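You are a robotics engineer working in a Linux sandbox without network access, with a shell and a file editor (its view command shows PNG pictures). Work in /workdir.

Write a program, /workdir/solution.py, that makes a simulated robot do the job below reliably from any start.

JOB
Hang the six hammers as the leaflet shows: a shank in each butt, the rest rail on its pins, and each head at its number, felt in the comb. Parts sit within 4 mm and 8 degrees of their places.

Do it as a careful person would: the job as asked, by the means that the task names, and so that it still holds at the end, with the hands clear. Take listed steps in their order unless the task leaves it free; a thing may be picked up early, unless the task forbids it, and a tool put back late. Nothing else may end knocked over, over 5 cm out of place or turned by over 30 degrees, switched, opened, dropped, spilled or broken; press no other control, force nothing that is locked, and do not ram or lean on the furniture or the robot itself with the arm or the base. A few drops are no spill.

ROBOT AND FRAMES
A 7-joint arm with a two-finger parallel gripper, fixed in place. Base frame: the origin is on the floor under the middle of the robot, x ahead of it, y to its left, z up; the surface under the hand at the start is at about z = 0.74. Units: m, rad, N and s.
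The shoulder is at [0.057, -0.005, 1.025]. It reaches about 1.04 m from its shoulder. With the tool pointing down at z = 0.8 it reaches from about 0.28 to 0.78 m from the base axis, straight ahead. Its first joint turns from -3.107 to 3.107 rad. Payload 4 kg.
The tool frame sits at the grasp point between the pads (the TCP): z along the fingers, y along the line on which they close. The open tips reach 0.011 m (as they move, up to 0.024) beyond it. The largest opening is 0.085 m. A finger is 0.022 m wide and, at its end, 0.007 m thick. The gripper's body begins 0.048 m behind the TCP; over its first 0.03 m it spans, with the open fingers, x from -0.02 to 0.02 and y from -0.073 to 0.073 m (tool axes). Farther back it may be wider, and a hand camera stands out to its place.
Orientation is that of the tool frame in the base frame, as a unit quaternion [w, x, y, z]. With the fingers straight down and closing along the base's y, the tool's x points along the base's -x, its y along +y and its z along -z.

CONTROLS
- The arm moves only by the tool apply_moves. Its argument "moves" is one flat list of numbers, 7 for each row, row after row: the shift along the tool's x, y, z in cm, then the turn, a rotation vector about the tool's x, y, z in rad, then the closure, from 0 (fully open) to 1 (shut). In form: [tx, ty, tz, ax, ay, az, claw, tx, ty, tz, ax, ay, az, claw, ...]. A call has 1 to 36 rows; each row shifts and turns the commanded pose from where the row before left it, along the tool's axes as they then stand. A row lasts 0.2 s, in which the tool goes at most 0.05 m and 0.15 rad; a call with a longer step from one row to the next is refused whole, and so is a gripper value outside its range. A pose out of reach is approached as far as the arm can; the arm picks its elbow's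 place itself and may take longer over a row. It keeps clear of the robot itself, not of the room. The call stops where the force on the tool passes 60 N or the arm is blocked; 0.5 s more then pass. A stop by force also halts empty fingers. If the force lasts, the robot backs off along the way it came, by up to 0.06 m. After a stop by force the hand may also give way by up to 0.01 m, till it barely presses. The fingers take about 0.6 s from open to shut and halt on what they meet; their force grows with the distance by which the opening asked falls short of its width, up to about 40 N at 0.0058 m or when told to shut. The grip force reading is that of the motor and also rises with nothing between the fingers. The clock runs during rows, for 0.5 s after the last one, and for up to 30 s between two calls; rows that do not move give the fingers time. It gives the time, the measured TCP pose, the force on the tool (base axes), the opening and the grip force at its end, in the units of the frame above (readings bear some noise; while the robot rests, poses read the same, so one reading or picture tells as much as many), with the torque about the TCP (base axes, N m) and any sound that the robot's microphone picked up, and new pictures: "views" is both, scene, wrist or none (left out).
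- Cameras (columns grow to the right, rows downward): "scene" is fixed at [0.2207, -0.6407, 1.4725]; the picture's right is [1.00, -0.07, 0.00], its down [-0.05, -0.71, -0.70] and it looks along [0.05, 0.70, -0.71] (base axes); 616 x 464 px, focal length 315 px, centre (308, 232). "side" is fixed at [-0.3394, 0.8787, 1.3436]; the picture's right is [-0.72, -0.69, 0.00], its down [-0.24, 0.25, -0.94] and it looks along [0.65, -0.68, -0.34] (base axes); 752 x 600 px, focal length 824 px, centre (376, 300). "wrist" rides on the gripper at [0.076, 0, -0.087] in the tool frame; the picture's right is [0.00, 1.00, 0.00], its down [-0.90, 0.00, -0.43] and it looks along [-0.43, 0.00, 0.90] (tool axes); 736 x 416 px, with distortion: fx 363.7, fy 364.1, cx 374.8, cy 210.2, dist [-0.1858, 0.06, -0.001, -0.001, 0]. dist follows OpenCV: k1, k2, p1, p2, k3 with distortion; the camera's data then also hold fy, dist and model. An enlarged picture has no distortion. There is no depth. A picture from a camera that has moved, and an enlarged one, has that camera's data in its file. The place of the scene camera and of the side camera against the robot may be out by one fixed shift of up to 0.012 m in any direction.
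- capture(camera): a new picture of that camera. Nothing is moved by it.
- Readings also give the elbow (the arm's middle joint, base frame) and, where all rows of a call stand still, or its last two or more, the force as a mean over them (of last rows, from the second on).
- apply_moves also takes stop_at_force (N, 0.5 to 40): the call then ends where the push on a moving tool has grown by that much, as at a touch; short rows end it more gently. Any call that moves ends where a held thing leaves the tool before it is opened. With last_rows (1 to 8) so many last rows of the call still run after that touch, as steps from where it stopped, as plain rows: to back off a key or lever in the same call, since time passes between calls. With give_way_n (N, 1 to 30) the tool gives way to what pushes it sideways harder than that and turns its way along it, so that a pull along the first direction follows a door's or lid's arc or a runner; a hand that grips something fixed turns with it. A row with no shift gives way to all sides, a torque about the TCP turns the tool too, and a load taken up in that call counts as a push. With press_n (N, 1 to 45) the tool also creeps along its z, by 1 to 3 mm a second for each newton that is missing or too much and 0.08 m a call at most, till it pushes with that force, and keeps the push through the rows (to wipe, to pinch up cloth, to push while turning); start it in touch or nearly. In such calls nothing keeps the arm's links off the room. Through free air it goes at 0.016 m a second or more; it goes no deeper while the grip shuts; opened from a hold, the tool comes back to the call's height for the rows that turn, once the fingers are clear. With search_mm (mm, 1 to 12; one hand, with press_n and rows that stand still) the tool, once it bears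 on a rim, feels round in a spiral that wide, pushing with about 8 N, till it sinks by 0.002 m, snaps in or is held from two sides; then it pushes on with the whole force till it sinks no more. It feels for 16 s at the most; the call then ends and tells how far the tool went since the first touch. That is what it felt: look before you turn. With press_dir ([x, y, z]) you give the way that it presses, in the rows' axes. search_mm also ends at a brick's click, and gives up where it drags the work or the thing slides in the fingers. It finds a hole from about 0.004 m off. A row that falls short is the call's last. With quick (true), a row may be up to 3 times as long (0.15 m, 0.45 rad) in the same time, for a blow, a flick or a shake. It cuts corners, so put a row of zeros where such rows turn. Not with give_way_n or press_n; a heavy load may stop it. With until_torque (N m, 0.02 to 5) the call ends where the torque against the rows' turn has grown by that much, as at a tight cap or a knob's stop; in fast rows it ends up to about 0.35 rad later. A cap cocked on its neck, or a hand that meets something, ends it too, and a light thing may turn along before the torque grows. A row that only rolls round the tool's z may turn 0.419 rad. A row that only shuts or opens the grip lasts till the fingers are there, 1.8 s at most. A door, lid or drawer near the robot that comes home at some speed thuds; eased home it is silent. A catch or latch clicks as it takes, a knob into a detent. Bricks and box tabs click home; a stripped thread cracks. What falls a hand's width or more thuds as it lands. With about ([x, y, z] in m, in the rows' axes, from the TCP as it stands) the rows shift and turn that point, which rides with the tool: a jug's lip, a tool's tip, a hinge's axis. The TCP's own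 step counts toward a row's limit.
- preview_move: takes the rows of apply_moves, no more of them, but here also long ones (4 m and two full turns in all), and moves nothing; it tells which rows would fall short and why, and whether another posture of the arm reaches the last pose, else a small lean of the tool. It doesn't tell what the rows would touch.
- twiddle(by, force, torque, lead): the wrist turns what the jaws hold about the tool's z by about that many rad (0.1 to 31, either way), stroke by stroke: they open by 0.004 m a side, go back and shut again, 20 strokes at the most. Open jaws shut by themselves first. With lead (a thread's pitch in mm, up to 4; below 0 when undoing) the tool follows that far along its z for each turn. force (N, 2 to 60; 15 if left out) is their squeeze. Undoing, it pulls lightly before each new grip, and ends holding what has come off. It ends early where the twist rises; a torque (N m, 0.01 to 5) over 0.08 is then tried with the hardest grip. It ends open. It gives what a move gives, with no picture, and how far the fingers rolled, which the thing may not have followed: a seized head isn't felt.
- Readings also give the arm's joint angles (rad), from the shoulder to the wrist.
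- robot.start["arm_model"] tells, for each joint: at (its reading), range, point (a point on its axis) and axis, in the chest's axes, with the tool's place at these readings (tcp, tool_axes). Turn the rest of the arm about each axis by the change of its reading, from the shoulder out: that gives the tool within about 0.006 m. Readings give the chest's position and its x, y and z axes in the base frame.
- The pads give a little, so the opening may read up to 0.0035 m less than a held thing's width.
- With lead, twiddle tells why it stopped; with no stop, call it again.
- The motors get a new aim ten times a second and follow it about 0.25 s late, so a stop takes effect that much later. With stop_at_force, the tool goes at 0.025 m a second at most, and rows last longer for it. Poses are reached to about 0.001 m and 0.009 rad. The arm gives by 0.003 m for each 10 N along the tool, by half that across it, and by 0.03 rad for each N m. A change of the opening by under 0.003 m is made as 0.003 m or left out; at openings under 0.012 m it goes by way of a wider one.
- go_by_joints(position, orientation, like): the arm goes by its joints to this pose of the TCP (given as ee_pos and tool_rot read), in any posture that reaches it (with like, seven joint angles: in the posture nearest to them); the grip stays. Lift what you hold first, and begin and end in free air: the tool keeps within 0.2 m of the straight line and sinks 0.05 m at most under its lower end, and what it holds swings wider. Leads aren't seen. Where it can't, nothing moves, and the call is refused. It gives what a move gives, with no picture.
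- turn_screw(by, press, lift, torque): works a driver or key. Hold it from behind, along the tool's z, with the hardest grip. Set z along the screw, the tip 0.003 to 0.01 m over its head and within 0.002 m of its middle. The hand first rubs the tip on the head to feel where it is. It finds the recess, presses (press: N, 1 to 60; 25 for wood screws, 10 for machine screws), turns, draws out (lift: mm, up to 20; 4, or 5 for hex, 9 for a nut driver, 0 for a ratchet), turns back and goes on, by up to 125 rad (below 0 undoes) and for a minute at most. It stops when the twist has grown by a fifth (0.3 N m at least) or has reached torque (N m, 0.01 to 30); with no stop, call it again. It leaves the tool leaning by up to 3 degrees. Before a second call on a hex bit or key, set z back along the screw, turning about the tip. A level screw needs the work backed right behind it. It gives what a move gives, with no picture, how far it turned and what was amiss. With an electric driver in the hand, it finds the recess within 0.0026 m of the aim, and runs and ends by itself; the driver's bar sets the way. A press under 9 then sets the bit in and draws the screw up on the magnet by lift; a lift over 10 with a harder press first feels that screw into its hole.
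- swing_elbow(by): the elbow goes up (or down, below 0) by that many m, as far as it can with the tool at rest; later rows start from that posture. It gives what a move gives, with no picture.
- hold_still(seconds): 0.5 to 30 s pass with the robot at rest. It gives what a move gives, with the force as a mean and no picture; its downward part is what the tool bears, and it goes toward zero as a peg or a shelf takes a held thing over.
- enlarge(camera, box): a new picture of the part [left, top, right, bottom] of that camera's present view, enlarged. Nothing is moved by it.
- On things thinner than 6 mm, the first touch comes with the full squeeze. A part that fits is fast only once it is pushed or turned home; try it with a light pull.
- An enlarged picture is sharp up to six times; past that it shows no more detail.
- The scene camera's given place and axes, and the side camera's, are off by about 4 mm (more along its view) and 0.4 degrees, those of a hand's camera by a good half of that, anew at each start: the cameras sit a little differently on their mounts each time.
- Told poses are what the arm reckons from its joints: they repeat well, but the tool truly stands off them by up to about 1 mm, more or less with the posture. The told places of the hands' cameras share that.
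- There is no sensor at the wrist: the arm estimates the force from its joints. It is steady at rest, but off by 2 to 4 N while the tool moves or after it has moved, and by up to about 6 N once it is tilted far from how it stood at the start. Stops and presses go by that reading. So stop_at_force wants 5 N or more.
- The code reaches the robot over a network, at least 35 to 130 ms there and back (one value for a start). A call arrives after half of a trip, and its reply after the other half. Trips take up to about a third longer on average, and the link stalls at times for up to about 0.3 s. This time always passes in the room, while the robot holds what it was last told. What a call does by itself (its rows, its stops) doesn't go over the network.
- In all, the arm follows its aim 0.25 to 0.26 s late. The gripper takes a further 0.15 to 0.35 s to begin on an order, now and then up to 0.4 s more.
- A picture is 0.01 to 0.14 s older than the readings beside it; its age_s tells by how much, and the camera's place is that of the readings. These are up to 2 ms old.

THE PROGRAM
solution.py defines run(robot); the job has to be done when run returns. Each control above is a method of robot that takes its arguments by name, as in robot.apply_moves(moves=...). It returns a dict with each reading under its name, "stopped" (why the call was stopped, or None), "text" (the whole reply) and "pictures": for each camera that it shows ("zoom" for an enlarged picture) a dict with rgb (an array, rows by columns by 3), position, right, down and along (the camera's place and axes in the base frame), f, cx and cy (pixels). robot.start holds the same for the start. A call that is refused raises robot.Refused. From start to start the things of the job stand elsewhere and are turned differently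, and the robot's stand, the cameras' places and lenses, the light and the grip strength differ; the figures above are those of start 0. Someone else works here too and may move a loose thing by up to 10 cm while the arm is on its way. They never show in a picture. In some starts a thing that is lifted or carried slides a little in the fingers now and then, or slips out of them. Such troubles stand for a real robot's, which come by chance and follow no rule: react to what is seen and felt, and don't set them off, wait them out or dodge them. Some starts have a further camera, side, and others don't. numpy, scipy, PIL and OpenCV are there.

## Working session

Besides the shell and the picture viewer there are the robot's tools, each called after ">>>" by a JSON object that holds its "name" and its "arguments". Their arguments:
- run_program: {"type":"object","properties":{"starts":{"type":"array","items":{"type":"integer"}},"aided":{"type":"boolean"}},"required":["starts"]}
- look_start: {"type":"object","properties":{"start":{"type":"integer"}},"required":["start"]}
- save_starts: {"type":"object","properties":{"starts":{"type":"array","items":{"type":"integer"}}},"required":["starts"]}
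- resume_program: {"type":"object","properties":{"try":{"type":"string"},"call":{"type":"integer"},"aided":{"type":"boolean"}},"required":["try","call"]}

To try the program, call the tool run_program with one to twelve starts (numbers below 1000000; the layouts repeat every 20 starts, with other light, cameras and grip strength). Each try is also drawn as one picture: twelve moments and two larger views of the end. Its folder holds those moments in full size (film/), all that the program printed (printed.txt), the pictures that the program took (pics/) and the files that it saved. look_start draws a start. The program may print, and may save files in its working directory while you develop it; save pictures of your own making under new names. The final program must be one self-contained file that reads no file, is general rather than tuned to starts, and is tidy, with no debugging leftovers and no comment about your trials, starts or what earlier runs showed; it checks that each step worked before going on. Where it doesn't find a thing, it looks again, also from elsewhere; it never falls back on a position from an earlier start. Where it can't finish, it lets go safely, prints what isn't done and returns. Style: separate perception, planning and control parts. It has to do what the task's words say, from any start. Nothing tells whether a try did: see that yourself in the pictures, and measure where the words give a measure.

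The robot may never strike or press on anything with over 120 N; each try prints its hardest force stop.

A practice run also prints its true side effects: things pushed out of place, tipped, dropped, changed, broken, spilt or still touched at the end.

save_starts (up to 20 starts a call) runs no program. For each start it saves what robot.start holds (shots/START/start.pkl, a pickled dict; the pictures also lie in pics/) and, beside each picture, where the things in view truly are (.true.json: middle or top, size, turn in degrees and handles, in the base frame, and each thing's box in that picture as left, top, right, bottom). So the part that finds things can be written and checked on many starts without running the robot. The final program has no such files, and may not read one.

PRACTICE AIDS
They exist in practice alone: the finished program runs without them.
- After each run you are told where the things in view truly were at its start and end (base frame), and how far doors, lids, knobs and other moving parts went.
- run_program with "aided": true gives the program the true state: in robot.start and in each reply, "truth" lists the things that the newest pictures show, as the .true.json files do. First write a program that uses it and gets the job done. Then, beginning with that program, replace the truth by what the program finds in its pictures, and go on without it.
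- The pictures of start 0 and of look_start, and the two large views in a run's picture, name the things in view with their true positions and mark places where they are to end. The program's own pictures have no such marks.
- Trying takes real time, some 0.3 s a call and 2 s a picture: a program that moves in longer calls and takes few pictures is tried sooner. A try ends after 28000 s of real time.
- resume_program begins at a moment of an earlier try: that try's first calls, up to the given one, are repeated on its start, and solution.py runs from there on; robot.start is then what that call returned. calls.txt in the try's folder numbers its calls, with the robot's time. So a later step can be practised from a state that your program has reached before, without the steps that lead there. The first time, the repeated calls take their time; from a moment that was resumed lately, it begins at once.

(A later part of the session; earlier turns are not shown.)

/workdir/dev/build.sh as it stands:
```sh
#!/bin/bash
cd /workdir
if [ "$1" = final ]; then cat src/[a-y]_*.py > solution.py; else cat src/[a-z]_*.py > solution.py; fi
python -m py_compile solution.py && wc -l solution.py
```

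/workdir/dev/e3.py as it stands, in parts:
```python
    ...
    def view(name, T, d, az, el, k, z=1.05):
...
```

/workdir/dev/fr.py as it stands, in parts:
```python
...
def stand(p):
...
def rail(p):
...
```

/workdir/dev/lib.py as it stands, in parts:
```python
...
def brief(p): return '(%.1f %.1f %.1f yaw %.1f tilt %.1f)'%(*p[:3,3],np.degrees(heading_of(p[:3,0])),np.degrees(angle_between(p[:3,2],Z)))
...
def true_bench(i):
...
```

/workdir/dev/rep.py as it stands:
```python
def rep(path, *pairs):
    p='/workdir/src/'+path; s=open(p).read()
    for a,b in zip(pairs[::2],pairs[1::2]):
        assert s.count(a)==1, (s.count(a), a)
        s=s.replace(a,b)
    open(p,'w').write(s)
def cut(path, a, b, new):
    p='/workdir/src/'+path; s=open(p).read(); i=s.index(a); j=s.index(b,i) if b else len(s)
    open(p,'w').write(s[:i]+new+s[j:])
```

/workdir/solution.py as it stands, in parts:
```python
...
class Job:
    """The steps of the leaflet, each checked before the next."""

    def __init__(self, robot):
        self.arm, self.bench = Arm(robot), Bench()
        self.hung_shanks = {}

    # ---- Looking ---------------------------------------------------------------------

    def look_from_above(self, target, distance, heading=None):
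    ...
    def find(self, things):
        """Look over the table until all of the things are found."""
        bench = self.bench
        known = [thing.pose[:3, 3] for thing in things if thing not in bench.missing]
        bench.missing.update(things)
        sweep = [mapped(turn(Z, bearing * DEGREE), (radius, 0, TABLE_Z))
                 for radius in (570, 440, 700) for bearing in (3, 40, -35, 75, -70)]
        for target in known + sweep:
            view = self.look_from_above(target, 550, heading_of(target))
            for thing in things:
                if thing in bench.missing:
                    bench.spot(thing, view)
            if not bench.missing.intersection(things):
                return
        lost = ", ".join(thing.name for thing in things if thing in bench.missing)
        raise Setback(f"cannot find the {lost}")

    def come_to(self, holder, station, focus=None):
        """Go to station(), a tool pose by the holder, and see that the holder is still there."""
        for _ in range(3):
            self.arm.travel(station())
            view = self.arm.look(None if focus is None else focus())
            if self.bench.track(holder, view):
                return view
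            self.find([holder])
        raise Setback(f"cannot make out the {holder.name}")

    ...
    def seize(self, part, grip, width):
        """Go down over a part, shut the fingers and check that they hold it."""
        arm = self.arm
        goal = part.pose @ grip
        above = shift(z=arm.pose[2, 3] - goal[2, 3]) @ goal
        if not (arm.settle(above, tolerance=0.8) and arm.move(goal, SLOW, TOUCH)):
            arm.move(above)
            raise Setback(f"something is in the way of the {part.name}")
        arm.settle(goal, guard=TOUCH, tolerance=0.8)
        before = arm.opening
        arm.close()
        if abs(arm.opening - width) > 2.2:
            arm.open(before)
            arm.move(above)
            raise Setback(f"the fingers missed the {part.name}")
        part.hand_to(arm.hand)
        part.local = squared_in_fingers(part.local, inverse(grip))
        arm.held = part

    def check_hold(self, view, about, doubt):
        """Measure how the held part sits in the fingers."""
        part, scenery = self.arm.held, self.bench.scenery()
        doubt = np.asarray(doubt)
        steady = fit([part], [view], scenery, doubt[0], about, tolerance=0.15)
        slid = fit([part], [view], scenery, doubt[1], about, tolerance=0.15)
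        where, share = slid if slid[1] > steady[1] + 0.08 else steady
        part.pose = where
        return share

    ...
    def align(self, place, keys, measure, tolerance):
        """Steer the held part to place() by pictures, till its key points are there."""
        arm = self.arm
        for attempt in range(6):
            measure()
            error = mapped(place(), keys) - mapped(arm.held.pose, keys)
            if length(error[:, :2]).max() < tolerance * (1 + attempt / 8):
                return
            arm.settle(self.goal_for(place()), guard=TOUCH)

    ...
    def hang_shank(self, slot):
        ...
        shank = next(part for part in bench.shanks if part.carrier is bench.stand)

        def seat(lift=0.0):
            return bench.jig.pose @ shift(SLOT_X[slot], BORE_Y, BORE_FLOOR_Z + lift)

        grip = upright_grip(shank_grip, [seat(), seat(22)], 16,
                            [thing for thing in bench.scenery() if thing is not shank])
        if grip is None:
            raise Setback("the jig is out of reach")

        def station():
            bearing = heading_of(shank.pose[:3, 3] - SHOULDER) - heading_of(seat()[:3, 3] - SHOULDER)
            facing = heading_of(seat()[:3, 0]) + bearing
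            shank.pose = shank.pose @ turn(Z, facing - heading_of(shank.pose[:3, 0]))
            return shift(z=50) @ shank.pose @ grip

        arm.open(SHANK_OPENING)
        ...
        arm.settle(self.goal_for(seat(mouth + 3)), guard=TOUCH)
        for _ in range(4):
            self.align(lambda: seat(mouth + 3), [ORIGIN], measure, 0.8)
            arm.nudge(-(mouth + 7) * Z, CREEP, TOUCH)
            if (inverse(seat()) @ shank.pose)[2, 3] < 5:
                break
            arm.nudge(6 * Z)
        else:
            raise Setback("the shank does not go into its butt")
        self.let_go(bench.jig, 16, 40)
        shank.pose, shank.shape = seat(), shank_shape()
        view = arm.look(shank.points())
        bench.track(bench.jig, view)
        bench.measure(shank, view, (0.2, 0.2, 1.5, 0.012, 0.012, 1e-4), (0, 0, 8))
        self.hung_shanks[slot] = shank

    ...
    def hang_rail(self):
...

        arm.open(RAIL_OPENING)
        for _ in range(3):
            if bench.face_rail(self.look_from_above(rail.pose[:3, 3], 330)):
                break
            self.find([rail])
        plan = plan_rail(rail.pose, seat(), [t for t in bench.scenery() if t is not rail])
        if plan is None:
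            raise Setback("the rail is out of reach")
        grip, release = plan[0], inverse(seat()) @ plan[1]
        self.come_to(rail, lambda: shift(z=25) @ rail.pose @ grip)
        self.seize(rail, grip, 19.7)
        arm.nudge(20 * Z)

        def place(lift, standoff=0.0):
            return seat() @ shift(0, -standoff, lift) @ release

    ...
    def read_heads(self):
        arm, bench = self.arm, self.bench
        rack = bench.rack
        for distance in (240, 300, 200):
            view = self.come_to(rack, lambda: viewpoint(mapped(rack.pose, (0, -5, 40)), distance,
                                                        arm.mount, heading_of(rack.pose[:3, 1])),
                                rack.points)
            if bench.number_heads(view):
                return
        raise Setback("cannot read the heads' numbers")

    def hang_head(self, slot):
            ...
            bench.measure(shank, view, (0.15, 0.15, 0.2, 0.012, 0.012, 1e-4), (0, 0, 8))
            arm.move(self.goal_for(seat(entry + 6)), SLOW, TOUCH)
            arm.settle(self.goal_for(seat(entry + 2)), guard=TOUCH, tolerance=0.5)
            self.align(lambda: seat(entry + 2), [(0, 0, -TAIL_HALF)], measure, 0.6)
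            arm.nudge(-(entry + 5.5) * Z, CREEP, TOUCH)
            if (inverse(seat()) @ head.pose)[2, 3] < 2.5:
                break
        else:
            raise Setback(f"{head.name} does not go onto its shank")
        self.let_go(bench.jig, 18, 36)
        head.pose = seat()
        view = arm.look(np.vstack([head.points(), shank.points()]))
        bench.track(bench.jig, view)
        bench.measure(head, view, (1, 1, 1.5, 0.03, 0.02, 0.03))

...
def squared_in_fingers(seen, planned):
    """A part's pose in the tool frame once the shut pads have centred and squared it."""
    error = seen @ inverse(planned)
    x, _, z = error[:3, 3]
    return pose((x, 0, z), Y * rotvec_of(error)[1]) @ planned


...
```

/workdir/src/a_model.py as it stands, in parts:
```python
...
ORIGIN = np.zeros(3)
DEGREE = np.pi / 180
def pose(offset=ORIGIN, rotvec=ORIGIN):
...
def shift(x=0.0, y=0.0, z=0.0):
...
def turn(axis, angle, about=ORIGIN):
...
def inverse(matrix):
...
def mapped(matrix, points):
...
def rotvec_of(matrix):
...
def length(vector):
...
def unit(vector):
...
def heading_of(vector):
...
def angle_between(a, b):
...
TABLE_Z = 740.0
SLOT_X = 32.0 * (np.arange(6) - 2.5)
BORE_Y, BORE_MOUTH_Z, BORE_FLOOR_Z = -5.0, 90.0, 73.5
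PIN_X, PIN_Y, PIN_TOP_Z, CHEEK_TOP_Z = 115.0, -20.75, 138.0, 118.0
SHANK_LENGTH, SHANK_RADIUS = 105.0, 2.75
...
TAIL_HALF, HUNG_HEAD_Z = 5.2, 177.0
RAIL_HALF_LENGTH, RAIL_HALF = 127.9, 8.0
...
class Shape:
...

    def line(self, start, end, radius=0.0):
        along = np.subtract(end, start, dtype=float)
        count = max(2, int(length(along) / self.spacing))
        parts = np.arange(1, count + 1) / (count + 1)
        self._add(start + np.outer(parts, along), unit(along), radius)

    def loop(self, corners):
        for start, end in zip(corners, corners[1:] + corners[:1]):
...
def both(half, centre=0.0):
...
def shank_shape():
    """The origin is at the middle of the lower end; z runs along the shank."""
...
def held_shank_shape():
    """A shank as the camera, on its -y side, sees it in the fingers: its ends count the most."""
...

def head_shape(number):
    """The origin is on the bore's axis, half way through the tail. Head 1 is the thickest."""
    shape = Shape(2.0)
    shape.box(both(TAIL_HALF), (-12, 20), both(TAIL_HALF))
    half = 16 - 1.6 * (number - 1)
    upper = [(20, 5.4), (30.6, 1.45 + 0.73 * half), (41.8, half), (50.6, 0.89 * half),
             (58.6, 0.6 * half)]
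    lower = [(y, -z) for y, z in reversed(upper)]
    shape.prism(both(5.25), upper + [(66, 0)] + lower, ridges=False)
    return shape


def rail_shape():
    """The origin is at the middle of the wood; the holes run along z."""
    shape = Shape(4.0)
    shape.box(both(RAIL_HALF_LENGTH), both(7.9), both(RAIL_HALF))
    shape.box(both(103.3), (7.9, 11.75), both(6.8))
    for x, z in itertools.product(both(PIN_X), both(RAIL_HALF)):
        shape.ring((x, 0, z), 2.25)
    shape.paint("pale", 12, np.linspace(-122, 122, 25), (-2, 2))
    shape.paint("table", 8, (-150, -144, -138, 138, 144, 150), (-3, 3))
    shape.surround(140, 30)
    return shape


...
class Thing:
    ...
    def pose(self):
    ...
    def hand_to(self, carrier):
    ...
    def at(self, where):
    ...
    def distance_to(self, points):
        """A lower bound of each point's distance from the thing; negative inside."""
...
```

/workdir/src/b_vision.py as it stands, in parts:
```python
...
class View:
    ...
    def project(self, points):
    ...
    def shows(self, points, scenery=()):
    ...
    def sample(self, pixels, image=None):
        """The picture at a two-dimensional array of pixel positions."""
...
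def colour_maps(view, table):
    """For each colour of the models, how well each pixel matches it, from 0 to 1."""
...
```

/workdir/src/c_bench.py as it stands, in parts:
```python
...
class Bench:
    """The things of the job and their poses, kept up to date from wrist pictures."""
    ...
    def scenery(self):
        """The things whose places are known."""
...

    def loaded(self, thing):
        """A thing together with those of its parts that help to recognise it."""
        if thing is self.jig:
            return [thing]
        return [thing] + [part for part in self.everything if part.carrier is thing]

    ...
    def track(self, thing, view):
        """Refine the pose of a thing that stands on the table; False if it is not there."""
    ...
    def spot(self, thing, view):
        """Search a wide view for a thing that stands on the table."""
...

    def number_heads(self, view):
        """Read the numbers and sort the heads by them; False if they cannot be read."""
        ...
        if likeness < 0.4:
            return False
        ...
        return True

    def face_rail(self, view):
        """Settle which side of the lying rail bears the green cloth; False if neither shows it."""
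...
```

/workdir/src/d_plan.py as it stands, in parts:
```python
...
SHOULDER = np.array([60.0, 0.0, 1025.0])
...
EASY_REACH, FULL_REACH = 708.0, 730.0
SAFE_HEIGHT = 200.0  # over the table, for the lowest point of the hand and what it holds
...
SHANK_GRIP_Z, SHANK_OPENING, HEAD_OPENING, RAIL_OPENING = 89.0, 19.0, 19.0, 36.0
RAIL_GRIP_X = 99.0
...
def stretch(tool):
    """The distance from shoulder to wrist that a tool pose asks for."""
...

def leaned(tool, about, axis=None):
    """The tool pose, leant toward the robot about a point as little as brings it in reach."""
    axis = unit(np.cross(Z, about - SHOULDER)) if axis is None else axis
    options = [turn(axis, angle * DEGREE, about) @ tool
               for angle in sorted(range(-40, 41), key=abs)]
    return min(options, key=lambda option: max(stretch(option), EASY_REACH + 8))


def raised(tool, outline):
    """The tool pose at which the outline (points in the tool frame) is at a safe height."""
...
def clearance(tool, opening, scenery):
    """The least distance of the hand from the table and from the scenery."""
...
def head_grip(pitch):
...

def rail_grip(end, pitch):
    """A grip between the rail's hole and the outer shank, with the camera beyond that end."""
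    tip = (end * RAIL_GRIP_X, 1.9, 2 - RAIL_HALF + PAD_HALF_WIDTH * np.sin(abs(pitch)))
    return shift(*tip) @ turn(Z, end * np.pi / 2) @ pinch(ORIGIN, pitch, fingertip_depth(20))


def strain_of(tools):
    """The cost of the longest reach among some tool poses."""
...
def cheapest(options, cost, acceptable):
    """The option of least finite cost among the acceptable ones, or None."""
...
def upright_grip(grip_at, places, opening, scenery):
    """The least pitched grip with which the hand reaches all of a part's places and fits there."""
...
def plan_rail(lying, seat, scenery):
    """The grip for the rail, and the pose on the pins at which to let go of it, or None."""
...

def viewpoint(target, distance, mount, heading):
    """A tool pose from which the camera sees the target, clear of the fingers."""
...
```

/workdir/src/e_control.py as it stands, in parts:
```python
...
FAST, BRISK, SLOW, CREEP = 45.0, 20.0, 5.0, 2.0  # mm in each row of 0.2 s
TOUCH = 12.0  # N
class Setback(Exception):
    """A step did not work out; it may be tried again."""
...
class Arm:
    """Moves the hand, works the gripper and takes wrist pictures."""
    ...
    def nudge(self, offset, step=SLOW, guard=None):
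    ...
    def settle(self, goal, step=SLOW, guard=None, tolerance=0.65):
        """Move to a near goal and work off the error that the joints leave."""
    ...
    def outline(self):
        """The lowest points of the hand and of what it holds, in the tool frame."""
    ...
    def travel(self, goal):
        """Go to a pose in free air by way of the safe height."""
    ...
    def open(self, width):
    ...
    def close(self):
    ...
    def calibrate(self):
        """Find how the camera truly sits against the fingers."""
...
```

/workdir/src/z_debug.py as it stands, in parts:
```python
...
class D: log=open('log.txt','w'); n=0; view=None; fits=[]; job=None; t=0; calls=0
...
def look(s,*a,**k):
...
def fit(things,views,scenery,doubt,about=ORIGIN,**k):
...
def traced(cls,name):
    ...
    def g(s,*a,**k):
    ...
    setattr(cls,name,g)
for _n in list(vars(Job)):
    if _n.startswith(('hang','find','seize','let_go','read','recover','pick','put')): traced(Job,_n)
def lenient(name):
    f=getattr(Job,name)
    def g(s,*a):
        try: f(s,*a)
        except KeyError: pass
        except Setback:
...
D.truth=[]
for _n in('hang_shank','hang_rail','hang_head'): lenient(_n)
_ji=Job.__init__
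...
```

```bash
cd /workdir && python - <<'E'
exec(open('dev/rep.py').read())
rep('a_model.py','''    def line(self, start, end, radius=0.0):
''','''    def line(self, start, end, radius=0.0, weight=None):
''','''unit(along), radius)

    def loop''','''unit(along), radius, weight)

    def loop''',
'''def rail_shape():''','''def held_head_shape(number):
    """A head as the camera, behind its tail, sees it in the fingers: cross edges count the most."""
    shape, half = head_shape(number), felt_half(number)
    for y, z in ((-12, -TAIL_HALF), (-12, TAIL_HALF), (20, TAIL_HALF)):
        shape.line((-TAIL_HALF, y, z), (TAIL_HALF, y, z), weight=2.0)
    bend = 11 + half
    y, z = 55 + 0.15 * (16 - half) * 3 - 0.42 * bend, 0.8 * half - 0.91 * bend
    shape.line((-TAIL_HALF, y, z), (TAIL_HALF, y, z), -bend, weight=2.0)
    return shape


def rail_shape():''',
'''def head_shape(number):
    """The origin is on the bore's axis, half way through the tail. Head 1 is the thickest."""
''','''def felt_half(number):
    """Half the thickness of a head's felt; head 1 is the thickest."""
    return 16 - 1.6 * (number - 1)


def head_shape(number):
    """The origin is on the bore's axis, half way through the tail."""
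''','''    half = 16 - 1.6 * (number - 1)
    upper''','''    half = felt_half(number)
    upper''')
rep('c_bench.py','''    def number_heads(self''','''    def has_room(self, part, view, margin=25):
        """A test of poses: does the view show bare table all round the part's place there?"""
        table = colour_maps(view, self.table)["table"]
        others = [thing for thing in self.scenery() if thing is not part]
        around = margin * np.array([(0, 0, 0), (1, 0, 0), (-1, 0, 0), (0, 1, 0), (0, -1, 0)])

        def test(where):
            points = (part.at(where).points()[::5, None] + around).reshape(-1, 3)
            points[:, 2] = TABLE_Z
            bare = view.sample(view.project(points[None]), table)[0] > 0.5
            bare |= part.distance_to(points) < 15
            return (bare & view.shows(points, others)).mean() > 0.98

        return test

    def number_heads(self''')
rep('d_plan.py','''def leaned(tool, about, axis=None):''','''def leaned(tool, about, axis=None, reach=EASY_REACH + 8):''',
'''    options = [turn(axis, angle * DEGREE, about) @ tool
               for angle in sorted(range(-40, 41), key=abs)]
    return min(options, key=lambda option: max(stretch(option), EASY_REACH + 8))
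''','''    if stretch(tool) <= reach:
        return tool
    options = [turn(axis, angle * DEGREE, about) @ tool
               for angle in sorted(range(-40, 41), key=abs)]
    return min(options, key=lambda option: max(stretch(option), reach))
''',
'''def rail_grip(end, pitch):
    """A grip between the rail's hole and the outer shank, with the camera beyond that end."""
    tip = (end * RAIL_GRIP_X, 1.9,''','''def rail_grip(end, pitch, offset=RAIL_GRIP_X):
    """A grip toward one end of the rail, with the camera on the side of that end."""
    tip = (end * offset, 1.9,''',
'''def viewpoint(''','''def plan_rail_shift(lying, seat, scenery, has_room):
    """A grip, and a better place on the table for a rail that cannot be hung from where it is."""
    inward = np.r_[-unit(lying[:2, 3]), 0]
    grips = [rail_grip(end, pitch * DEGREE, offset)
             for end in (-1, 1) for pitch in (0, 15, 30) for offset in (0, 50, RAIL_GRIP_X)]
    moves = list(itertools.product((0, 60, 120, 180), range(-180, 180, 30)))
    ends = [grip for grip in (rail_grip(end, 15 * DEGREE) for end in (-1, 1))]
    final = min(ends, key=lambda grip: stretch(seat @ grip))

    def place(move):
        return shift(*move[0] * inward) @ lying @ turn(Z, move[1] * DEGREE)

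    def cost(option):
        grip, move = option
        tools = [shift(z=25) @ tool for tool in (lying @ grip, place(move) @ grip)]
        return (move[0] / 30 + abs(move[1]) / 30 + abs(grip[0, 3]) / 20 + strain_of(tools)
                + strain_of([shift(z=60) @ place(move) @ final]))

    def acceptable(option):
        grip, move = option
        return (has_room(place(move)) and plan_rail(place(move), seat, scenery) is not None
                and all(clearance(where @ grip, RAIL_OPENING, scenery) > 1
                        for where in (lying, place(move))))

    option = cheapest(list(itertools.product(grips, moves)), cost, acceptable)
    return None if option is None else (option[0], place(option[1]))


def viewpoint(''')
E
cat > dev/t3.py <<'E'
exec(open('/workdir/dev/lib.py').read())
for i in range(20):
    b=true_bench(i)
    for k,s in enumerate(b.shanks): s.carrier=b.jig; s.local=shift(SLOT_X[k],BORE_Y,BORE_FLOOR_Z)
    seat=b.jig.pose@shift(0,PIN_Y,CHEEK_TOP_Z+RAIL_HALF); sc=[t for t in b.everything if t is not b.rail]
    p=plan_rail(b.rail.pose,seat,sc)
    if p is None:
        t=time.time(); g,w=plan_rail_shift(b.rail.pose,seat,sc,lambda w:True); p=plan_rail(w,seat,sc)
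        print(i,brief(b.rail.pose),'->',brief(w),g[:3,3],np.degrees(angle_between(g[:3,2],-Z)),'e%2d p%2.0f r%2.0f   '%(np.sign(p[0][0,3]),np.degrees(angle_between(p[0][:3,2],-Z)),np.degrees(rotvec_of(inverse(seat)@p[1])[0])),time.time()-t)
    # head pitch range
    b.rail.carrier=b.jig; b.rail.local=shift(0,PIN_Y,CHEEK_TOP_Z+RAIL_HALF); out=[]
    for slot in(0,5):
        st=b.jig.pose@shift(SLOT_X[slot],BORE_Y,HUNG_HEAD_Z); h=b.heads[[1,5,3,0,4,2][slot]]; h.shape=head_shape(slot+1)
        ok=[a for a in range(-40,50,2) if stretch(shift(z=12)@st@head_grip(a*DEGREE))<730]
        cl=[a for a in range(-40,50,2) if all(clearance(w@head_grip(a*DEGREE),18,[t for t in b.everything if t is not h])>1 for w in(st,h.pose))]
        out.append('reach %d..%d clear %d..%d'%(ok[0],ok[-1],cl[0],cl[-1]))
    print(i,out)
E
python dev/t3.py
```

```text
0 ['reach -30..48 clear -28..48', 'reach -26..48 clear -26..48']
1 ['reach -4..48 clear -28..48', 'reach -2..48 clear -26..48']Traceback (most recent call last):
  File "/workdir/dev/t3.py", line 16, in <module>
    out.append('reach %d..%d clear %d..%d'%(ok[0],ok[-1],cl[0],cl[-1]))
                                                         ~~^^^
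IndexError: list index out of range
```

```bash
cd /workdir && sed -i 's/for w in(st,h.pose))\]/for w in(st,))]/' dev/t3.py && python dev/t3.py
```

```text
0 ['reach -30..48 clear -40..48', 'reach -26..48 clear -40..48']
1 ['reach -4..48 clear -40..48', 'reach -2..48 clear -40..48']
2 ['reach -14..48 clear -40..48', 'reach -10..48 clear -40..48']
3 ['reach -28..48 clear -40..48', 'reach -24..48 clear -40..48']
4 ['reach -40..12 clear -40..48', 'reach -40..12 clear -40..48']
5 (745.0 -184.0 748.0 yaw 38.0 tilt 0.0) -> (686.8 -169.6 748.0 yaw 98.0 tilt 0.0) [-6.2   1.9  19.98] 14.99999999999997 e 1 p15 r 0    1.0619044303894043
5 ['reach 18..48 clear -40..48', 'reach 0..48 clear -40..48']
6 (744.0 -208.0 748.0 yaw -118.0 tilt 0.0) -> (628.4 -175.7 748.0 yaw -88.0 tilt 0.0) [ 6.2   1.9  19.98] 14.99999999999997 e-1 p25 r-4    0.4405403137207031
6 ['reach -40..-4 clear -40..48', 'reach -40..-12 clear -40..48']
7 ['reach 10..48 clear -40..48', 'reach 6..48 clear -40..48']
8 ['reach -40..2 clear -40..48', 'reach -40..-6 clear -40..48']
9 ['reach -40..8 clear -40..48', 'reach -40..4 clear -40..48']
10 ['reach -40..-4 clear -40..48', 'reach -40..10 clear -40..48']
11 ['reach -16..48 clear -40..48', 'reach -18..48 clear -40..48']
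12 (709.0 -282.0 748.0 yaw 159.0 tilt 0.0) -> (653.2 -259.8 748.0 yaw 69.0 tilt 0.0) [ 6.2   1.9  19.98] 14.99999999999997 e-1 p15 r 0    0.07487249374389648
12 ['reach -40..6 clear -40..48', 'reach -40..-6 clear -40..48']
13 ['reach -4..48 clear -40..48', 'reach 2..48 clear -40..48']
14 ['reach -40..8 clear -40..48', 'reach -40..-2 clear -40..48']
15 ['reach -40..26 clear -40..48', 'reach -40..26 clear -40..48']
16 ['reach -18..48 clear -40..48', 'reach -22..48 clear -40..48']
17 ['reach -4..48 clear -40..48', 'reach 4..48 clear -40..48']
18 ['reach -10..48 clear -40..48', 'reach -16..48 clear -40..48']
19 ['reach -40..2 clear -40..48', 'reach -40..2 clear -40..48']
```

```bash
cd /workdir && cat > src/f_job.py <<'E'


# ======================================================================================
# The job
# ======================================================================================

TRIES = 5


class Handler:
    """Looking for parts, picking them up and steering them: what all of the steps share."""

    def __init__(self, robot):
        self.arm, self.bench = Arm(robot), Bench()
        self.pick_pose = None

    def look_from_above(self, target, distance, heading=None):
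        if heading is None:
            heading = heading_of(target) + 0.3 * np.sign(self.arm.joints[6])
        self.arm.travel(viewpoint(target, distance, self.arm.mount, heading))
        return self.arm.look()

    def find(self, things):
        """Look over the table until all of the things are found."""
        bench = self.bench
        known = [thing.pose[:3, 3] for thing in things if thing not in bench.missing]
        bench.missing.update(things)
        sweep = [mapped(turn(Z, bearing * DEGREE), (radius, 0, TABLE_Z))
                 for radius in (570, 440, 700) for bearing in (3, 40, -35, 75, -70)]
        for target in known + sweep:
            view = self.look_from_above(target, 550, heading_of(target))
            for thing in things:
                if thing in bench.missing:
                    bench.spot(thing, view)
            if not bench.missing.intersection(things):
                return
        lost = ", ".join(thing.name for thing in things if thing in bench.missing)
        raise Setback(f"cannot find the {lost}")

    def come_to(self, holder, station, focus=None):
        """Go to station(), a tool pose by the holder, and see that the holder is still there."""
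        for _ in range(3):
            self.arm.travel(station())
            view = self.arm.look(None if focus is None else focus())
            if self.bench.track(holder, view):
                return view
            self.find([holder])
        raise Setback(f"cannot make out the {holder.name}")

    def seize(self, part, grip, width):
        """Go down over a part, shut the fingers and check that they hold it."""
        arm = self.arm
        goal = part.pose @ grip
        above = shift(z=arm.pose[2, 3] - goal[2, 3]) @ goal
        if not (arm.settle(above, tolerance=0.8) and arm.move(goal, SLOW, TOUCH)):
            arm.move(above)
            raise Setback(f"something is in the way of the {part.name}")
        arm.settle(goal, guard=TOUCH, tolerance=0.8)
        before = arm.opening
        arm.close()
        if abs(arm.opening - width) > 2.2:
            arm.open(before)
            arm.move(above)
            raise Setback(f"the fingers missed the {part.name}")
        part.hand_to(arm.hand)
        part.local = squared_in_fingers(part.local, inverse(grip))
        arm.held, self.pick_pose = part, arm.pose

    def check_hold(self, view, about, doubt):
        """Measure how the held part sits in the fingers."""
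        part, scenery = self.arm.held, self.bench.scenery()
        doubt = np.asarray(doubt)
        steady = fit([part], [view], scenery, doubt[0], about, tolerance=0.15)
        slid = fit([part], [view], scenery, doubt[1], about, tolerance=0.15)
        where, share = slid if slid[1] > steady[1] + 0.08 else steady
        part.pose = where
        return share

    def goal_for(self, place, key=ORIGIN):
        """The tool pose that puts the held part at a place, tilted about its key point if
        the arm is too short for that."""
        goal = place @ inverse(self.arm.held.local)
        return leaned(goal, mapped(place, key), place[:3, 0], FULL_REACH + 1)

    def align(self, place, keys, measure, tolerance):
        """Steer the held part to place() by pictures, till its key points are there."""
        arm = self.arm
        for attempt in range(5):
            measure()
            error = mapped(place(), keys) - mapped(arm.held.pose, keys)
            if length(error[:, :2]).max() < tolerance * (1 + attempt / 8):
                return
            arm.settle(self.goal_for(place(), np.mean(keys, axis=0)), guard=TOUCH)

    def let_go(self, carrier, width, rise):
        self.arm.held.hand_to(carrier)
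        self.arm.open(width)
        self.arm.nudge(rise * Z, SLOW, TOUCH)


class Job(Handler):
    """The steps of the leaflet, each checked before the next."""

    def __init__(self, robot):
        super().__init__(robot)
        self.hung_shanks = {}
        self.rail_release = None

    def survey(self):
        arm, bench = self.arm, self.bench
        arm.open(40)
        arm.calibrate()
        self.find([bench.jig, bench.stand, bench.rack, bench.rail])

    # ---- Shanks ----------------------------------------------------------------------

    def butt(self, slot, lift=0.0):
        return self.bench.jig.pose @ shift(SLOT_X[slot], BORE_Y, BORE_FLOOR_Z + lift)

    def fetch_shank(self, slot):
        arm, bench = self.arm, self.bench
        shank = next(part for part in bench.shanks if part.carrier is bench.stand)
        seat = self.butt(slot)
        grip = upright_grip(shank_grip, [seat, self.butt(slot, 22)], 16, bench.besides(shank))
        if grip is None:
            raise Setback("the jig is out of reach")

        def station():
            bearing = heading_of(shank.pose[:3, 3] - SHOULDER) - heading_of(seat[:3, 3] - SHOULDER)
            facing = heading_of(seat[:3, 0]) + bearing
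            shank.pose = shank.pose @ turn(Z, facing - heading_of(shank.pose[:3, 0]))
            return shift(z=50) @ shank.pose @ grip

        arm.open(SHANK_OPENING)
        view = self.come_to(bench.stand, station, bench.stand.points)
        bench.measure(shank, view, (0.3, 0.3, 0.3, 0.02, 0.02, 1e-4), (0, 0, 12))
        self.seize(shank, grip, 2 * SHANK_RADIUS)
        shank.shape = held_shank_shape()
        arm.nudge(28 * Z, SLOW, TOUCH)

    def place_shank(self, slot):
        arm, bench, shank = self.arm, self.bench, self.arm.held
        mouth = BORE_MOUTH_Z - BORE_FLOOR_Z

        def measure():
            view = arm.look(shank.points())
            bench.track(bench.jig, view)
            self.check_hold(view, (0, 0, SHANK_GRIP_Z),
                            [(0.3, 0.5, 0.5, 0.012, 0.006, 1e-4), (0.2, 1.0, 9, 0.04, 0.006, 1e-4)])

        self.come_to(bench.jig, lambda: raised(self.goal_for(self.butt(slot)), arm.outline()))
        arm.move(self.goal_for(self.butt(slot, mouth + 22)), pivot=shank.local[:3, 3])
        measure()
        arm.settle(self.goal_for(self.butt(slot, mouth + 3)), guard=TOUCH)
        self.align(lambda: self.butt(slot, mouth + 3), [ORIGIN], measure, 0.8)
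        arm.nudge(-(mouth + 7) * Z, CREEP, TOUCH)
        if (inverse(self.butt(slot)) @ shank.pose)[2, 3] > 5:
            arm.nudge(6 * Z)
            raise Setback("the shank does not go into its butt")
        self.let_go(bench.jig, 16, 40)
        shank.pose, shank.shape = self.butt(slot), shank_shape()
        view = arm.look(shank.points())
        bench.track(bench.jig, view)
        bench.measure(shank, view, (0.2, 0.2, 1.5, 0.012, 0.012, 1e-4), (0, 0, 8))
        self.hung_shanks[slot] = shank

    # ---- Rail ------------------------------------------------------------------------

    def pins(self):
        return self.bench.jig.pose @ shift(0, PIN_Y, CHEEK_TOP_Z + RAIL_HALF)

    def seize_rail(self, grip):
        rail = self.bench.rail
        self.come_to(rail, lambda: shift(z=25) @ rail.pose @ grip)
        self.seize(rail, grip, 19.7)
        self.arm.nudge(20 * Z)

    def shift_rail(self):
        """Lay the rail down where the hand can take it by the right end."""
        arm, bench, rail = self.arm, self.bench, self.bench.rail
        view = self.look_from_above(rail.pose[:3, 3] * (0.9, 0.9, 1), 450)
        plan = plan_rail_shift(rail.pose, self.pins(), bench.besides(rail),
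                               bench.has_room(rail, view))
        if plan is None:
            raise Setback("the rail is out of reach")
        grip, place = plan
        self.seize_rail(grip)
        arm.travel(self.goal_for(shift(z=25) @ place))
        arm.move(self.goal_for(shift(z=-1) @ place), SLOW, TOUCH)
        self.let_go(None, RAIL_OPENING, 30)
        rail.pose = place

    def fetch_rail(self):
        arm, bench, rail = self.arm, self.bench, self.bench.rail
        arm.open(RAIL_OPENING)
        for _ in range(4):
            if not bench.face_rail(self.look_from_above(rail.pose[:3, 3], 330)):
                self.find([rail])
            elif plan := plan_rail(rail.pose, self.pins(), bench.besides(rail)):
                break
            else:
                self.shift_rail()
        else:
            raise Setback("cannot make out the rail")
        grip, self.rail_release = plan[0], inverse(self.pins()) @ plan[1]
        self.seize_rail(grip)
        aside = np.r_[500 * unit(self.pins()[:2, 3]), TABLE_Z + SAFE_HEIGHT + 25]
        for facing in (rail.pose, plan[1]):
            arm.travel(self.goal_for(pose(aside, rotvec_of(facing))))

    def place_rail(self):
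        arm, bench, rail = self.arm, self.bench, self.bench.rail

        def place(lift, standoff=0.0):
            return self.pins() @ shift(0, -standoff, lift) @ self.rail_release

        def station():
            high = place(76, 7)
            return leaned(self.goal_for(high), high[:3, 3], high[:3, 0])

        def measure(view=None):
            view = view or arm.look()
            bench.track(bench.jig, view)
            self.check_hold(view, mapped(inverse(rail.local), (0, 0, 18)),
                            [(0.6, 0.3, 0.5, 0.008, 0.006, 0.005), (2, 0.3, 5, 0.015, 0.05, 0.01)])

        measure(self.come_to(bench.jig, station))
        arm.move(self.goal_for(place(19, 6)), SLOW, TOUCH, rail.local[:3, 3])
        measure()
        arm.settle(self.goal_for(place(16)), guard=TOUCH)
        holes = [(x, 0, -RAIL_HALF) for x in both(PIN_X)]
        self.align(lambda: place(16), holes, measure, 0.8)
        arm.nudge(-16 * Z, CREEP, TOUCH)
        measure()
        self.let_go(bench.jig, 27, 30)
        rail.pose = self.pins()
        view = arm.look()
        bench.track(bench.jig, view)
        bench.measure(rail, view, (0.5, 0.5, 3, 0.01, 0.02, 0.003))

    # ---- Heads -----------------------------------------------------------------------

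    def read_heads(self):
        arm, bench = self.arm, self.bench
        rack = bench.rack
        for distance in (240, 300, 200):
            view = self.come_to(rack, lambda: viewpoint(mapped(rack.pose, (0, -5, 40)), distance,
                                                        arm.mount, heading_of(rack.pose[:3, 1])),
                                rack.points)
            if bench.number_heads(view):
                return
        raise Setback("cannot read the heads' numbers")

    def shank_top(self, slot, lift=0.0, back=0.0):
        """The pose of a head that hangs on this shank."""
        x, y, _ = mapped(self.hung_shanks[slot].local, (0, 0, SHANK_LENGTH))
        return self.bench.jig.pose @ shift(x, y + back, HUNG_HEAD_Z + lift)

    def fetch_head(self, slot):
        arm, bench, head = self.arm, self.bench, self.bench.heads[slot]
        places = [head.pose, self.shank_top(slot), self.shank_top(slot, 12)]
        grip = upright_grip(head_grip, places, 18, bench.besides(head))
        if grip is None:
            raise Setback("the jig is out of reach")
        arm.open(HEAD_OPENING)
        view = self.come_to(bench.rack, lambda: shift(z=38) @ head.pose @ grip,
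                            lambda: mapped(head.pose, [(-60, -30, -20), (60, 50, 10)]))
        bench.measure(head, view, (0.4, 0.4, 0.3, 0.015, 0.015, 0.03))
        self.seize(head, grip, 2 * TAIL_HALF)
        arm.nudge(22 * Z, SLOW, TOUCH)

    def place_head(self, slot):
        arm, bench = self.arm, self.bench
        head, shank = bench.heads[slot], self.hung_shanks[slot]
        entry, mouth = BORE_FLOOR_Z + SHANK_LENGTH + TAIL_HALF - HUNG_HEAD_Z, -TAIL_HALF * Z

        def goal(lift, back=0.0):
            return self.goal_for(self.shank_top(slot, entry + lift, back), mouth)

        def measure():
            view = arm.look(np.vstack([head.points(), mapped(shank.pose, [(0, 0, 90)])]), 8)
            self.check_hold(view, ORIGIN,
                            [(0.3, 0.4, 0.4, 0.01, 0.01, 0.01), (0.2, 1.5, 7, 0.1, 0.01, 0.01)])

        back = max(0.0, 2 - 35 * head.local[2, 1])
        self.come_to(bench.jig, lambda: leaned(goal(33, back), self.shank_top(slot, 40)[:3, 3]))
        arm.move(goal(26, back))
        view = arm.look(np.vstack([head.points(), shank.points()]))
        bench.track(bench.jig, view)
        shank.pose = self.butt(slot)
        bench.measure(shank, view, (0.15, 0.15, 0.2, 0.012, 0.012, 1e-4), (0, 0, 8))
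        measure()
        arm.move(goal(6), SLOW, TOUCH)
        arm.settle(goal(2), guard=TOUCH, tolerance=0.5)
        self.align(lambda: self.shank_top(slot, entry + 2), [mouth], measure, 0.6)
        arm.nudge(-(entry + 5.5) * Z, CREEP, TOUCH)
        if (inverse(self.shank_top(slot)) @ head.pose)[2, 3] > 2.5:
            arm.nudge(10 * Z)
            raise Setback(f"{head.name} does not go onto its shank")
        self.let_go(bench.jig, 18, 36)
        head.pose = self.shank_top(slot)
        view = arm.look(np.vstack([head.points(), shank.points()]))
        bench.track(bench.jig, view)
        bench.measure(head, view, (1, 1, 1.5, 0.03, 0.02, 0.03))

    # ---- The whole -------------------------------------------------------------------

    def hang(self, fetch, place, *slot):
        """Fetch a part and place it, again after a setback."""
        for tries_left in reversed(range(TRIES)):
            try:
                if self.arm.held is None:
                    fetch(*slot)
                return place(*slot)
            except Dropped:
                raise
            except Setback:
                if not tries_left:
                    raise

    def work(self):
        self.survey()
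        for slot in range(6):
            self.hang(self.fetch_shank, self.place_shank, slot)
        self.hang(self.fetch_rail, self.place_rail)
        self.read_heads()
        for slot in range(6):
            self.hang(self.fetch_head, self.place_head, slot)
        self.look_from_above(self.bench.jig.pose[:3, 3], 450)


def squared_in_fingers(seen, planned):
    """A part's pose in the tool frame once the shut pads have centred and squared it."""
    error = seen @ inverse(planned)
    x, _, z = error[:3, 3]
    return pose((x, 0, z), Y * rotvec_of(error)[1]) @ planned


def run(robot):
    Job(robot).work()
E
python - <<'E'
exec(open('/workdir/dev/rep.py').read())
rep('c_bench.py','''    def loaded(self, thing):''','''    def besides(self, part):
        return [thing for thing in self.scenery() if thing is not part]

    def loaded(self, thing):''','''        others = [thing for thing in self.scenery() if thing is not part]
        around''','''        others = self.besides(part)
        around''')
rep('z_debug.py','''for _n in list(vars(Job)):
    if _n.startswith(('hang','find','seize','let_go','read','recover','pick','put')): traced(Job,_n)
''','''for _c in(Handler,Job):
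  for _n in list(vars(_c)):
    if _n.startswith(('fetch','place','find','shift','let_go','read','recover','pick','put')): traced(_c,_n)
''',"for _n in('hang_shank','hang_rail','hang_head'): lenient(_n)","lenient('hang')",
"        except KeyError: pass","        except (KeyError,StopIteration): pass")
E
python - <<'E'
exec(open('/workdir/dev/lib.py').read())
print(inverse(head_grip(0.2))[2,1], head_grip(0.2)[1,2])
E
dev/build.sh
```

```text
0.1986693307950611 0.19866933079506122
1488 solution.py
```

>>> {"name": "run_program", "arguments": {"starts": [25,26,32,23], "aided": true}}

```text
start 25: the program ran to its end; ended at 635 s after 424 calls; force stops 0; side effects: none; picture: runs/013_start25/film.png
truly, at the start (base frame, m): hammer jig middle [0.783, 0.101, 0.828], turned -114.0 degrees; hammer shank middle [0.567, 0.288, 0.802], turned -128.0 degrees; felt hammer head middle [0.546, 0.079, 0.779], turned -95.0 degrees; hammer shank middle [0.605, 0.258, 0.802], turned -128.0 degrees; felt hammer head middle [0.535, -0.048, 0.779], turned -95.0 degrees; hammer shank middle [0.543, 0.256, 0.802], turned -128.0 degrees; felt hammer head middle [0.541, 0.015, 0.779], turned -95.0 degrees; hammer shank middle [0.581, 0.227, 0.802], turned -128.0 degrees; felt hammer head middle [0.549, 0.111, 0.779], turned -95.0 degrees; hammer shank middle [0.518, 0.225, 0.802], turned -128.0 degrees; felt hammer head middle [0.538, -0.016, 0.779], turned -95.0 degrees; hammer shank middle [0.556, 0.195, 0.802], turned -128.0 degrees; felt hammer head middle [0.544, 0.047, 0.779], turned -95.0 degrees; hammer rest rail middle [0.745, -0.184, 0.748], turned 38.0 degrees
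truly, at the end (base frame, m): hammer jig middle [0.783, 0.101, 0.828], turned -114.0 degrees; hammer shank middle [0.836, 0.179, 0.86], turned -146.0 degrees; felt hammer head middle [0.819, 0.157, 0.855], turned -100.0 degrees; hammer shank middle [0.77, 0.088, 0.867], turned -147.0 degrees; felt hammer head middle [0.822, 0.135, 0.917], turned -113.0 degrees; hammer shank middle [0.798, 0.146, 0.867], turned -144.0 degrees; felt hammer head middle [0.812, 0.106, 0.917], turned -114.0 degrees; hammer shank middle [0.759, 0.059, 0.867], turned -146.0 degrees; felt hammer head middle [0.8, 0.076, 0.919], turned -115.0 degrees; hammer shank middle [0.786, 0.117, 0.867], turned -159.0 degrees; felt hammer head middle [0.784, 0.048, 0.917], turned -114.0 degrees; hammer shank middle [0.746, 0.029, 0.866], turned 154.0 degrees; felt hammer head middle [0.77, 0.018, 0.917], turned -114.0 degrees; hammer rest rail middle [0.765, 0.109, 0.866], turned -114.0 degrees; head rack middle [0.538, 0.032, 0.761], turned -95.0 degrees; shank stand middle [0.561, 0.24, 0.755], turned -128.0 degrees
t=171 pic 35 call 117 setback: the shank does not go into its butt
t=497 pic 91 call 321 setback: head 4 does not go onto its shank
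t=513 pic 96 call 338 setback: head 4 does not go onto its shank
t=525 pic 100 call 350 setback: head 4 does not go onto its shank
t=537 pic 104 call 362 setback: head 4 does not go onto its shank
t=548 pic 108 call 373 setback: head 4 does not go onto its shank
end t=635 pics 123 calls 424

start 26: the program ran to its end; ended at 513 s after 301 calls; force stops 0; side effects: none; picture: runs/013_start26/film.png
truly, at the start (base frame, m): hammer jig middle [0.776, 0.104, 0.828], turned 84.0 degrees; hammer shank middle [0.523, 0.331, 0.802], turned -73.0 degrees; felt hammer head middle [0.557, 0.122, 0.779], turned -68.0 degrees; hammer shank middle [0.568, 0.345, 0.802], turned -73.0 degrees; felt hammer head middle [0.605, 0.004, 0.779], turned -68.0 degrees; hammer shank middle [0.534, 0.293, 0.802], turned -73.0 degrees; felt hammer head middle [0.581, 0.063, 0.779], turned -68.0 degrees; hammer shank middle [0.58, 0.307, 0.802], turned -73.0 degrees; felt hammer head middle [0.545, 0.152, 0.779], turned -68.0 degrees; hammer shank middle [0.546, 0.255, 0.802], turned -73.0 degrees; felt hammer head middle [0.593, 0.033, 0.779], turned -68.0 degrees; hammer shank middle [0.592, 0.269, 0.802], turned -73.0 degrees; felt hammer head middle [0.569, 0.093, 0.779], turned -68.0 degrees; hammer rest rail middle [0.744, -0.208, 0.748], turned -118.0 degrees; brass wing nut middle [0.745, -0.393, 0.822], turned -90.0 degrees; head rack middle [0.571, 0.076, 0.761], turned -68.0 degrees
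truly, at the end (base frame, m): hammer jig middle [0.776, 0.104, 0.828], turned 84.0 degrees; hammer shank middle [0.788, 0.184, 0.866], turned -93.0 degrees; felt hammer head middle [0.746, 0.027, 0.917], turned 84.0 degrees; hammer shank middle [0.779, 0.088, 0.866], turned -101.0 degrees; felt hammer head middle [0.749, 0.059, 0.917], turned 84.0 degrees; hammer shank middle [0.785, 0.152, 0.866], turned -93.0 degrees; felt hammer head middle [0.753, 0.09, 0.917], turned 84.0 degrees; hammer shank middle [0.776, 0.056, 0.866], turned -99.0 degrees; felt hammer head middle [0.755, 0.123, 0.917], turned 84.0 degrees; hammer shank middle [0.782, 0.12, 0.866], turned -90.0 degrees; felt hammer head middle [0.758, 0.154, 0.917], turned 84.0 degrees; hammer shank middle [0.773, 0.024, 0.866], turned -97.0 degrees; felt hammer head middle [0.762, 0.186, 0.917], turned 84.0 degrees; hammer rest rail middle [0.795, 0.103, 0.866], turned 84.0 degrees; head rack middle [0.571, 0.077, 0.761], turned -67.0 degrees; leaflet middle [0.99, 0.105, 0.873], turned -91.0 degrees
end t=513 pics 83 calls 301

start 32: the program ran to its end; ended at 517 s after 333 calls; force stops 0; side effects: none; picture: runs/013_start32/film.png
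truly, at the start (base frame, m): hammer jig middle [0.744, -0.012, 0.828], turned 64.0 degrees; hammer shank middle [0.462, 0.169, 0.802], turned -64.0 degrees; felt hammer head middle [0.54, -0.018, 0.779], turned -102.0 degrees; hammer shank middle [0.505, 0.191, 0.802], turned -64.0 degrees; felt hammer head middle [0.513, -0.143, 0.779], turned -102.0 degrees; hammer shank middle [0.479, 0.134, 0.802], turned -64.0 degrees; felt hammer head middle [0.527, -0.081, 0.779], turned -102.0 degrees; hammer shank middle [0.522, 0.155, 0.802], turned -64.0 degrees; felt hammer head middle [0.547, 0.013, 0.779], turned -102.0 degrees; hammer shank middle [0.497, 0.098, 0.802], turned -64.0 degrees; felt hammer head middle [0.52, -0.112, 0.779], turned -102.0 degrees; hammer shank middle [0.54, 0.119, 0.802], turned -64.0 degrees; felt hammer head middle [0.533, -0.049, 0.779], turned -102.0 degrees; hammer rest rail middle [0.709, -0.282, 0.748], turned 159.0 degrees; head rack middle [0.526, -0.064, 0.761], turned -102.0 degrees; shank stand middle [0.501, 0.144, 0.755], turned -64.0 degrees
truly, at the end (base frame, m): hammer jig middle [0.744, -0.012, 0.828], turned 64.0 degrees; hammer shank middle [0.714, -0.086, 0.866], turned -95.0 degrees; felt hammer head middle [0.69, -0.074, 0.917], turned 64.0 degrees; hammer shank middle [0.756, 0.001, 0.866], turned -87.0 degrees; felt hammer head middle [0.704, -0.046, 0.917], turned 64.0 degrees; hammer shank middle [0.728, -0.057, 0.866], turned -86.0 degrees; felt hammer head middle [0.718, -0.017, 0.917], turned 64.0 degrees; hammer shank middle [0.77, 0.029, 0.866], turned -79.0 degrees; felt hammer head middle [0.731, 0.012, 0.917], turned 64.0 degrees; hammer shank middle [0.742, -0.028, 0.866], turned -78.0 degrees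; felt hammer head middle [0.746, 0.041, 0.917], turned 64.0 degrees; hammer shank middle [0.783, 0.058, 0.866], turned -73.0 degrees; felt hammer head middle [0.759, 0.07, 0.917], turned 64.0 degrees; hammer rest rail middle [0.761, -0.02, 0.866], turned 64.0 degrees; head rack middle [0.541, -0.057, 0.761], turned -87.0 degrees; leaflet middle [0.986, 0.0, 0.873], turned -90.0 degrees
end t=517 pics 88 calls 333

start 23: the program ran to its end; ended at 454 s after 302 calls; force stops 0; side effects: none; picture: runs/013_start23/film.png
truly, at the start (base frame, m): hammer jig middle [0.474, 0.382, 0.828], turned -39.0 degrees; hammer shank middle [0.196, 0.366, 0.802], turned -44.0 degrees; felt hammer head middle [0.314, 0.234, 0.779], turned -46.0 degrees; hammer shank middle [0.229, 0.4, 0.802], turned -44.0 degrees; felt hammer head middle [0.402, 0.141, 0.779], turned -46.0 degrees; hammer shank middle [0.225, 0.338, 0.802], turned -44.0 degrees; felt hammer head middle [0.358, 0.187, 0.779], turned -46.0 degrees; hammer shank middle [0.258, 0.372, 0.802], turned -44.0 degrees; felt hammer head middle [0.291, 0.257, 0.779], turned -46.0 degrees; hammer shank middle [0.253, 0.31, 0.802], turned -44.0 degrees; felt hammer head middle [0.38, 0.164, 0.779], turned -46.0 degrees; hammer shank middle [0.287, 0.345, 0.802], turned -44.0 degrees; felt hammer head middle [0.336, 0.21, 0.779], turned -46.0 degrees; hammer rest rail middle [0.612, 0.127, 0.748], turned 68.0 degrees; shank stand middle [0.241, 0.355, 0.755], turned -44.0 degrees; head rack middle [0.344, 0.196, 0.761], turned -46.0 degrees
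truly, at the end (base frame, m): hammer jig middle [0.474, 0.382, 0.828], turned -39.0 degrees; hammer shank middle [0.533, 0.328, 0.866], turned -80.0 degrees; felt hammer head middle [0.426, 0.45, 0.917], turned -40.0 degrees; hammer shank middle [0.431, 0.388, 0.797], turned -86.0 degrees; felt hammer head middle [0.451, 0.429, 0.917], turned -39.0 degrees; hammer shank middle [0.508, 0.348, 0.866], turned -66.0 degrees; felt hammer head middle [0.554, 0.452, 0.758], turned -113.0 degrees; hammer shank middle [0.434, 0.408, 0.866], turned -59.0 degrees; felt hammer head middle [0.501, 0.39, 0.917], turned -39.0 degrees; hammer shank middle [0.484, 0.369, 0.866], turned -60.0 degrees; felt hammer head middle [0.525, 0.368, 0.917], turned -39.0 degrees; hammer shank middle [0.409, 0.429, 0.866], turned -49.0 degrees; felt hammer head middle [0.55, 0.348, 0.917], turned -39.0 degrees; hammer rest rail middle [0.462, 0.367, 0.866], turned -39.0 degrees; shank stand middle [0.242, 0.355, 0.755], turned -44.0 degrees; head rack middle [0.343, 0.197, 0.761], turned -46.0 degrees
t=100 pic 17 call 62 setback: the shank does not go into its butt
end t=454 pics 84 calls 302
```

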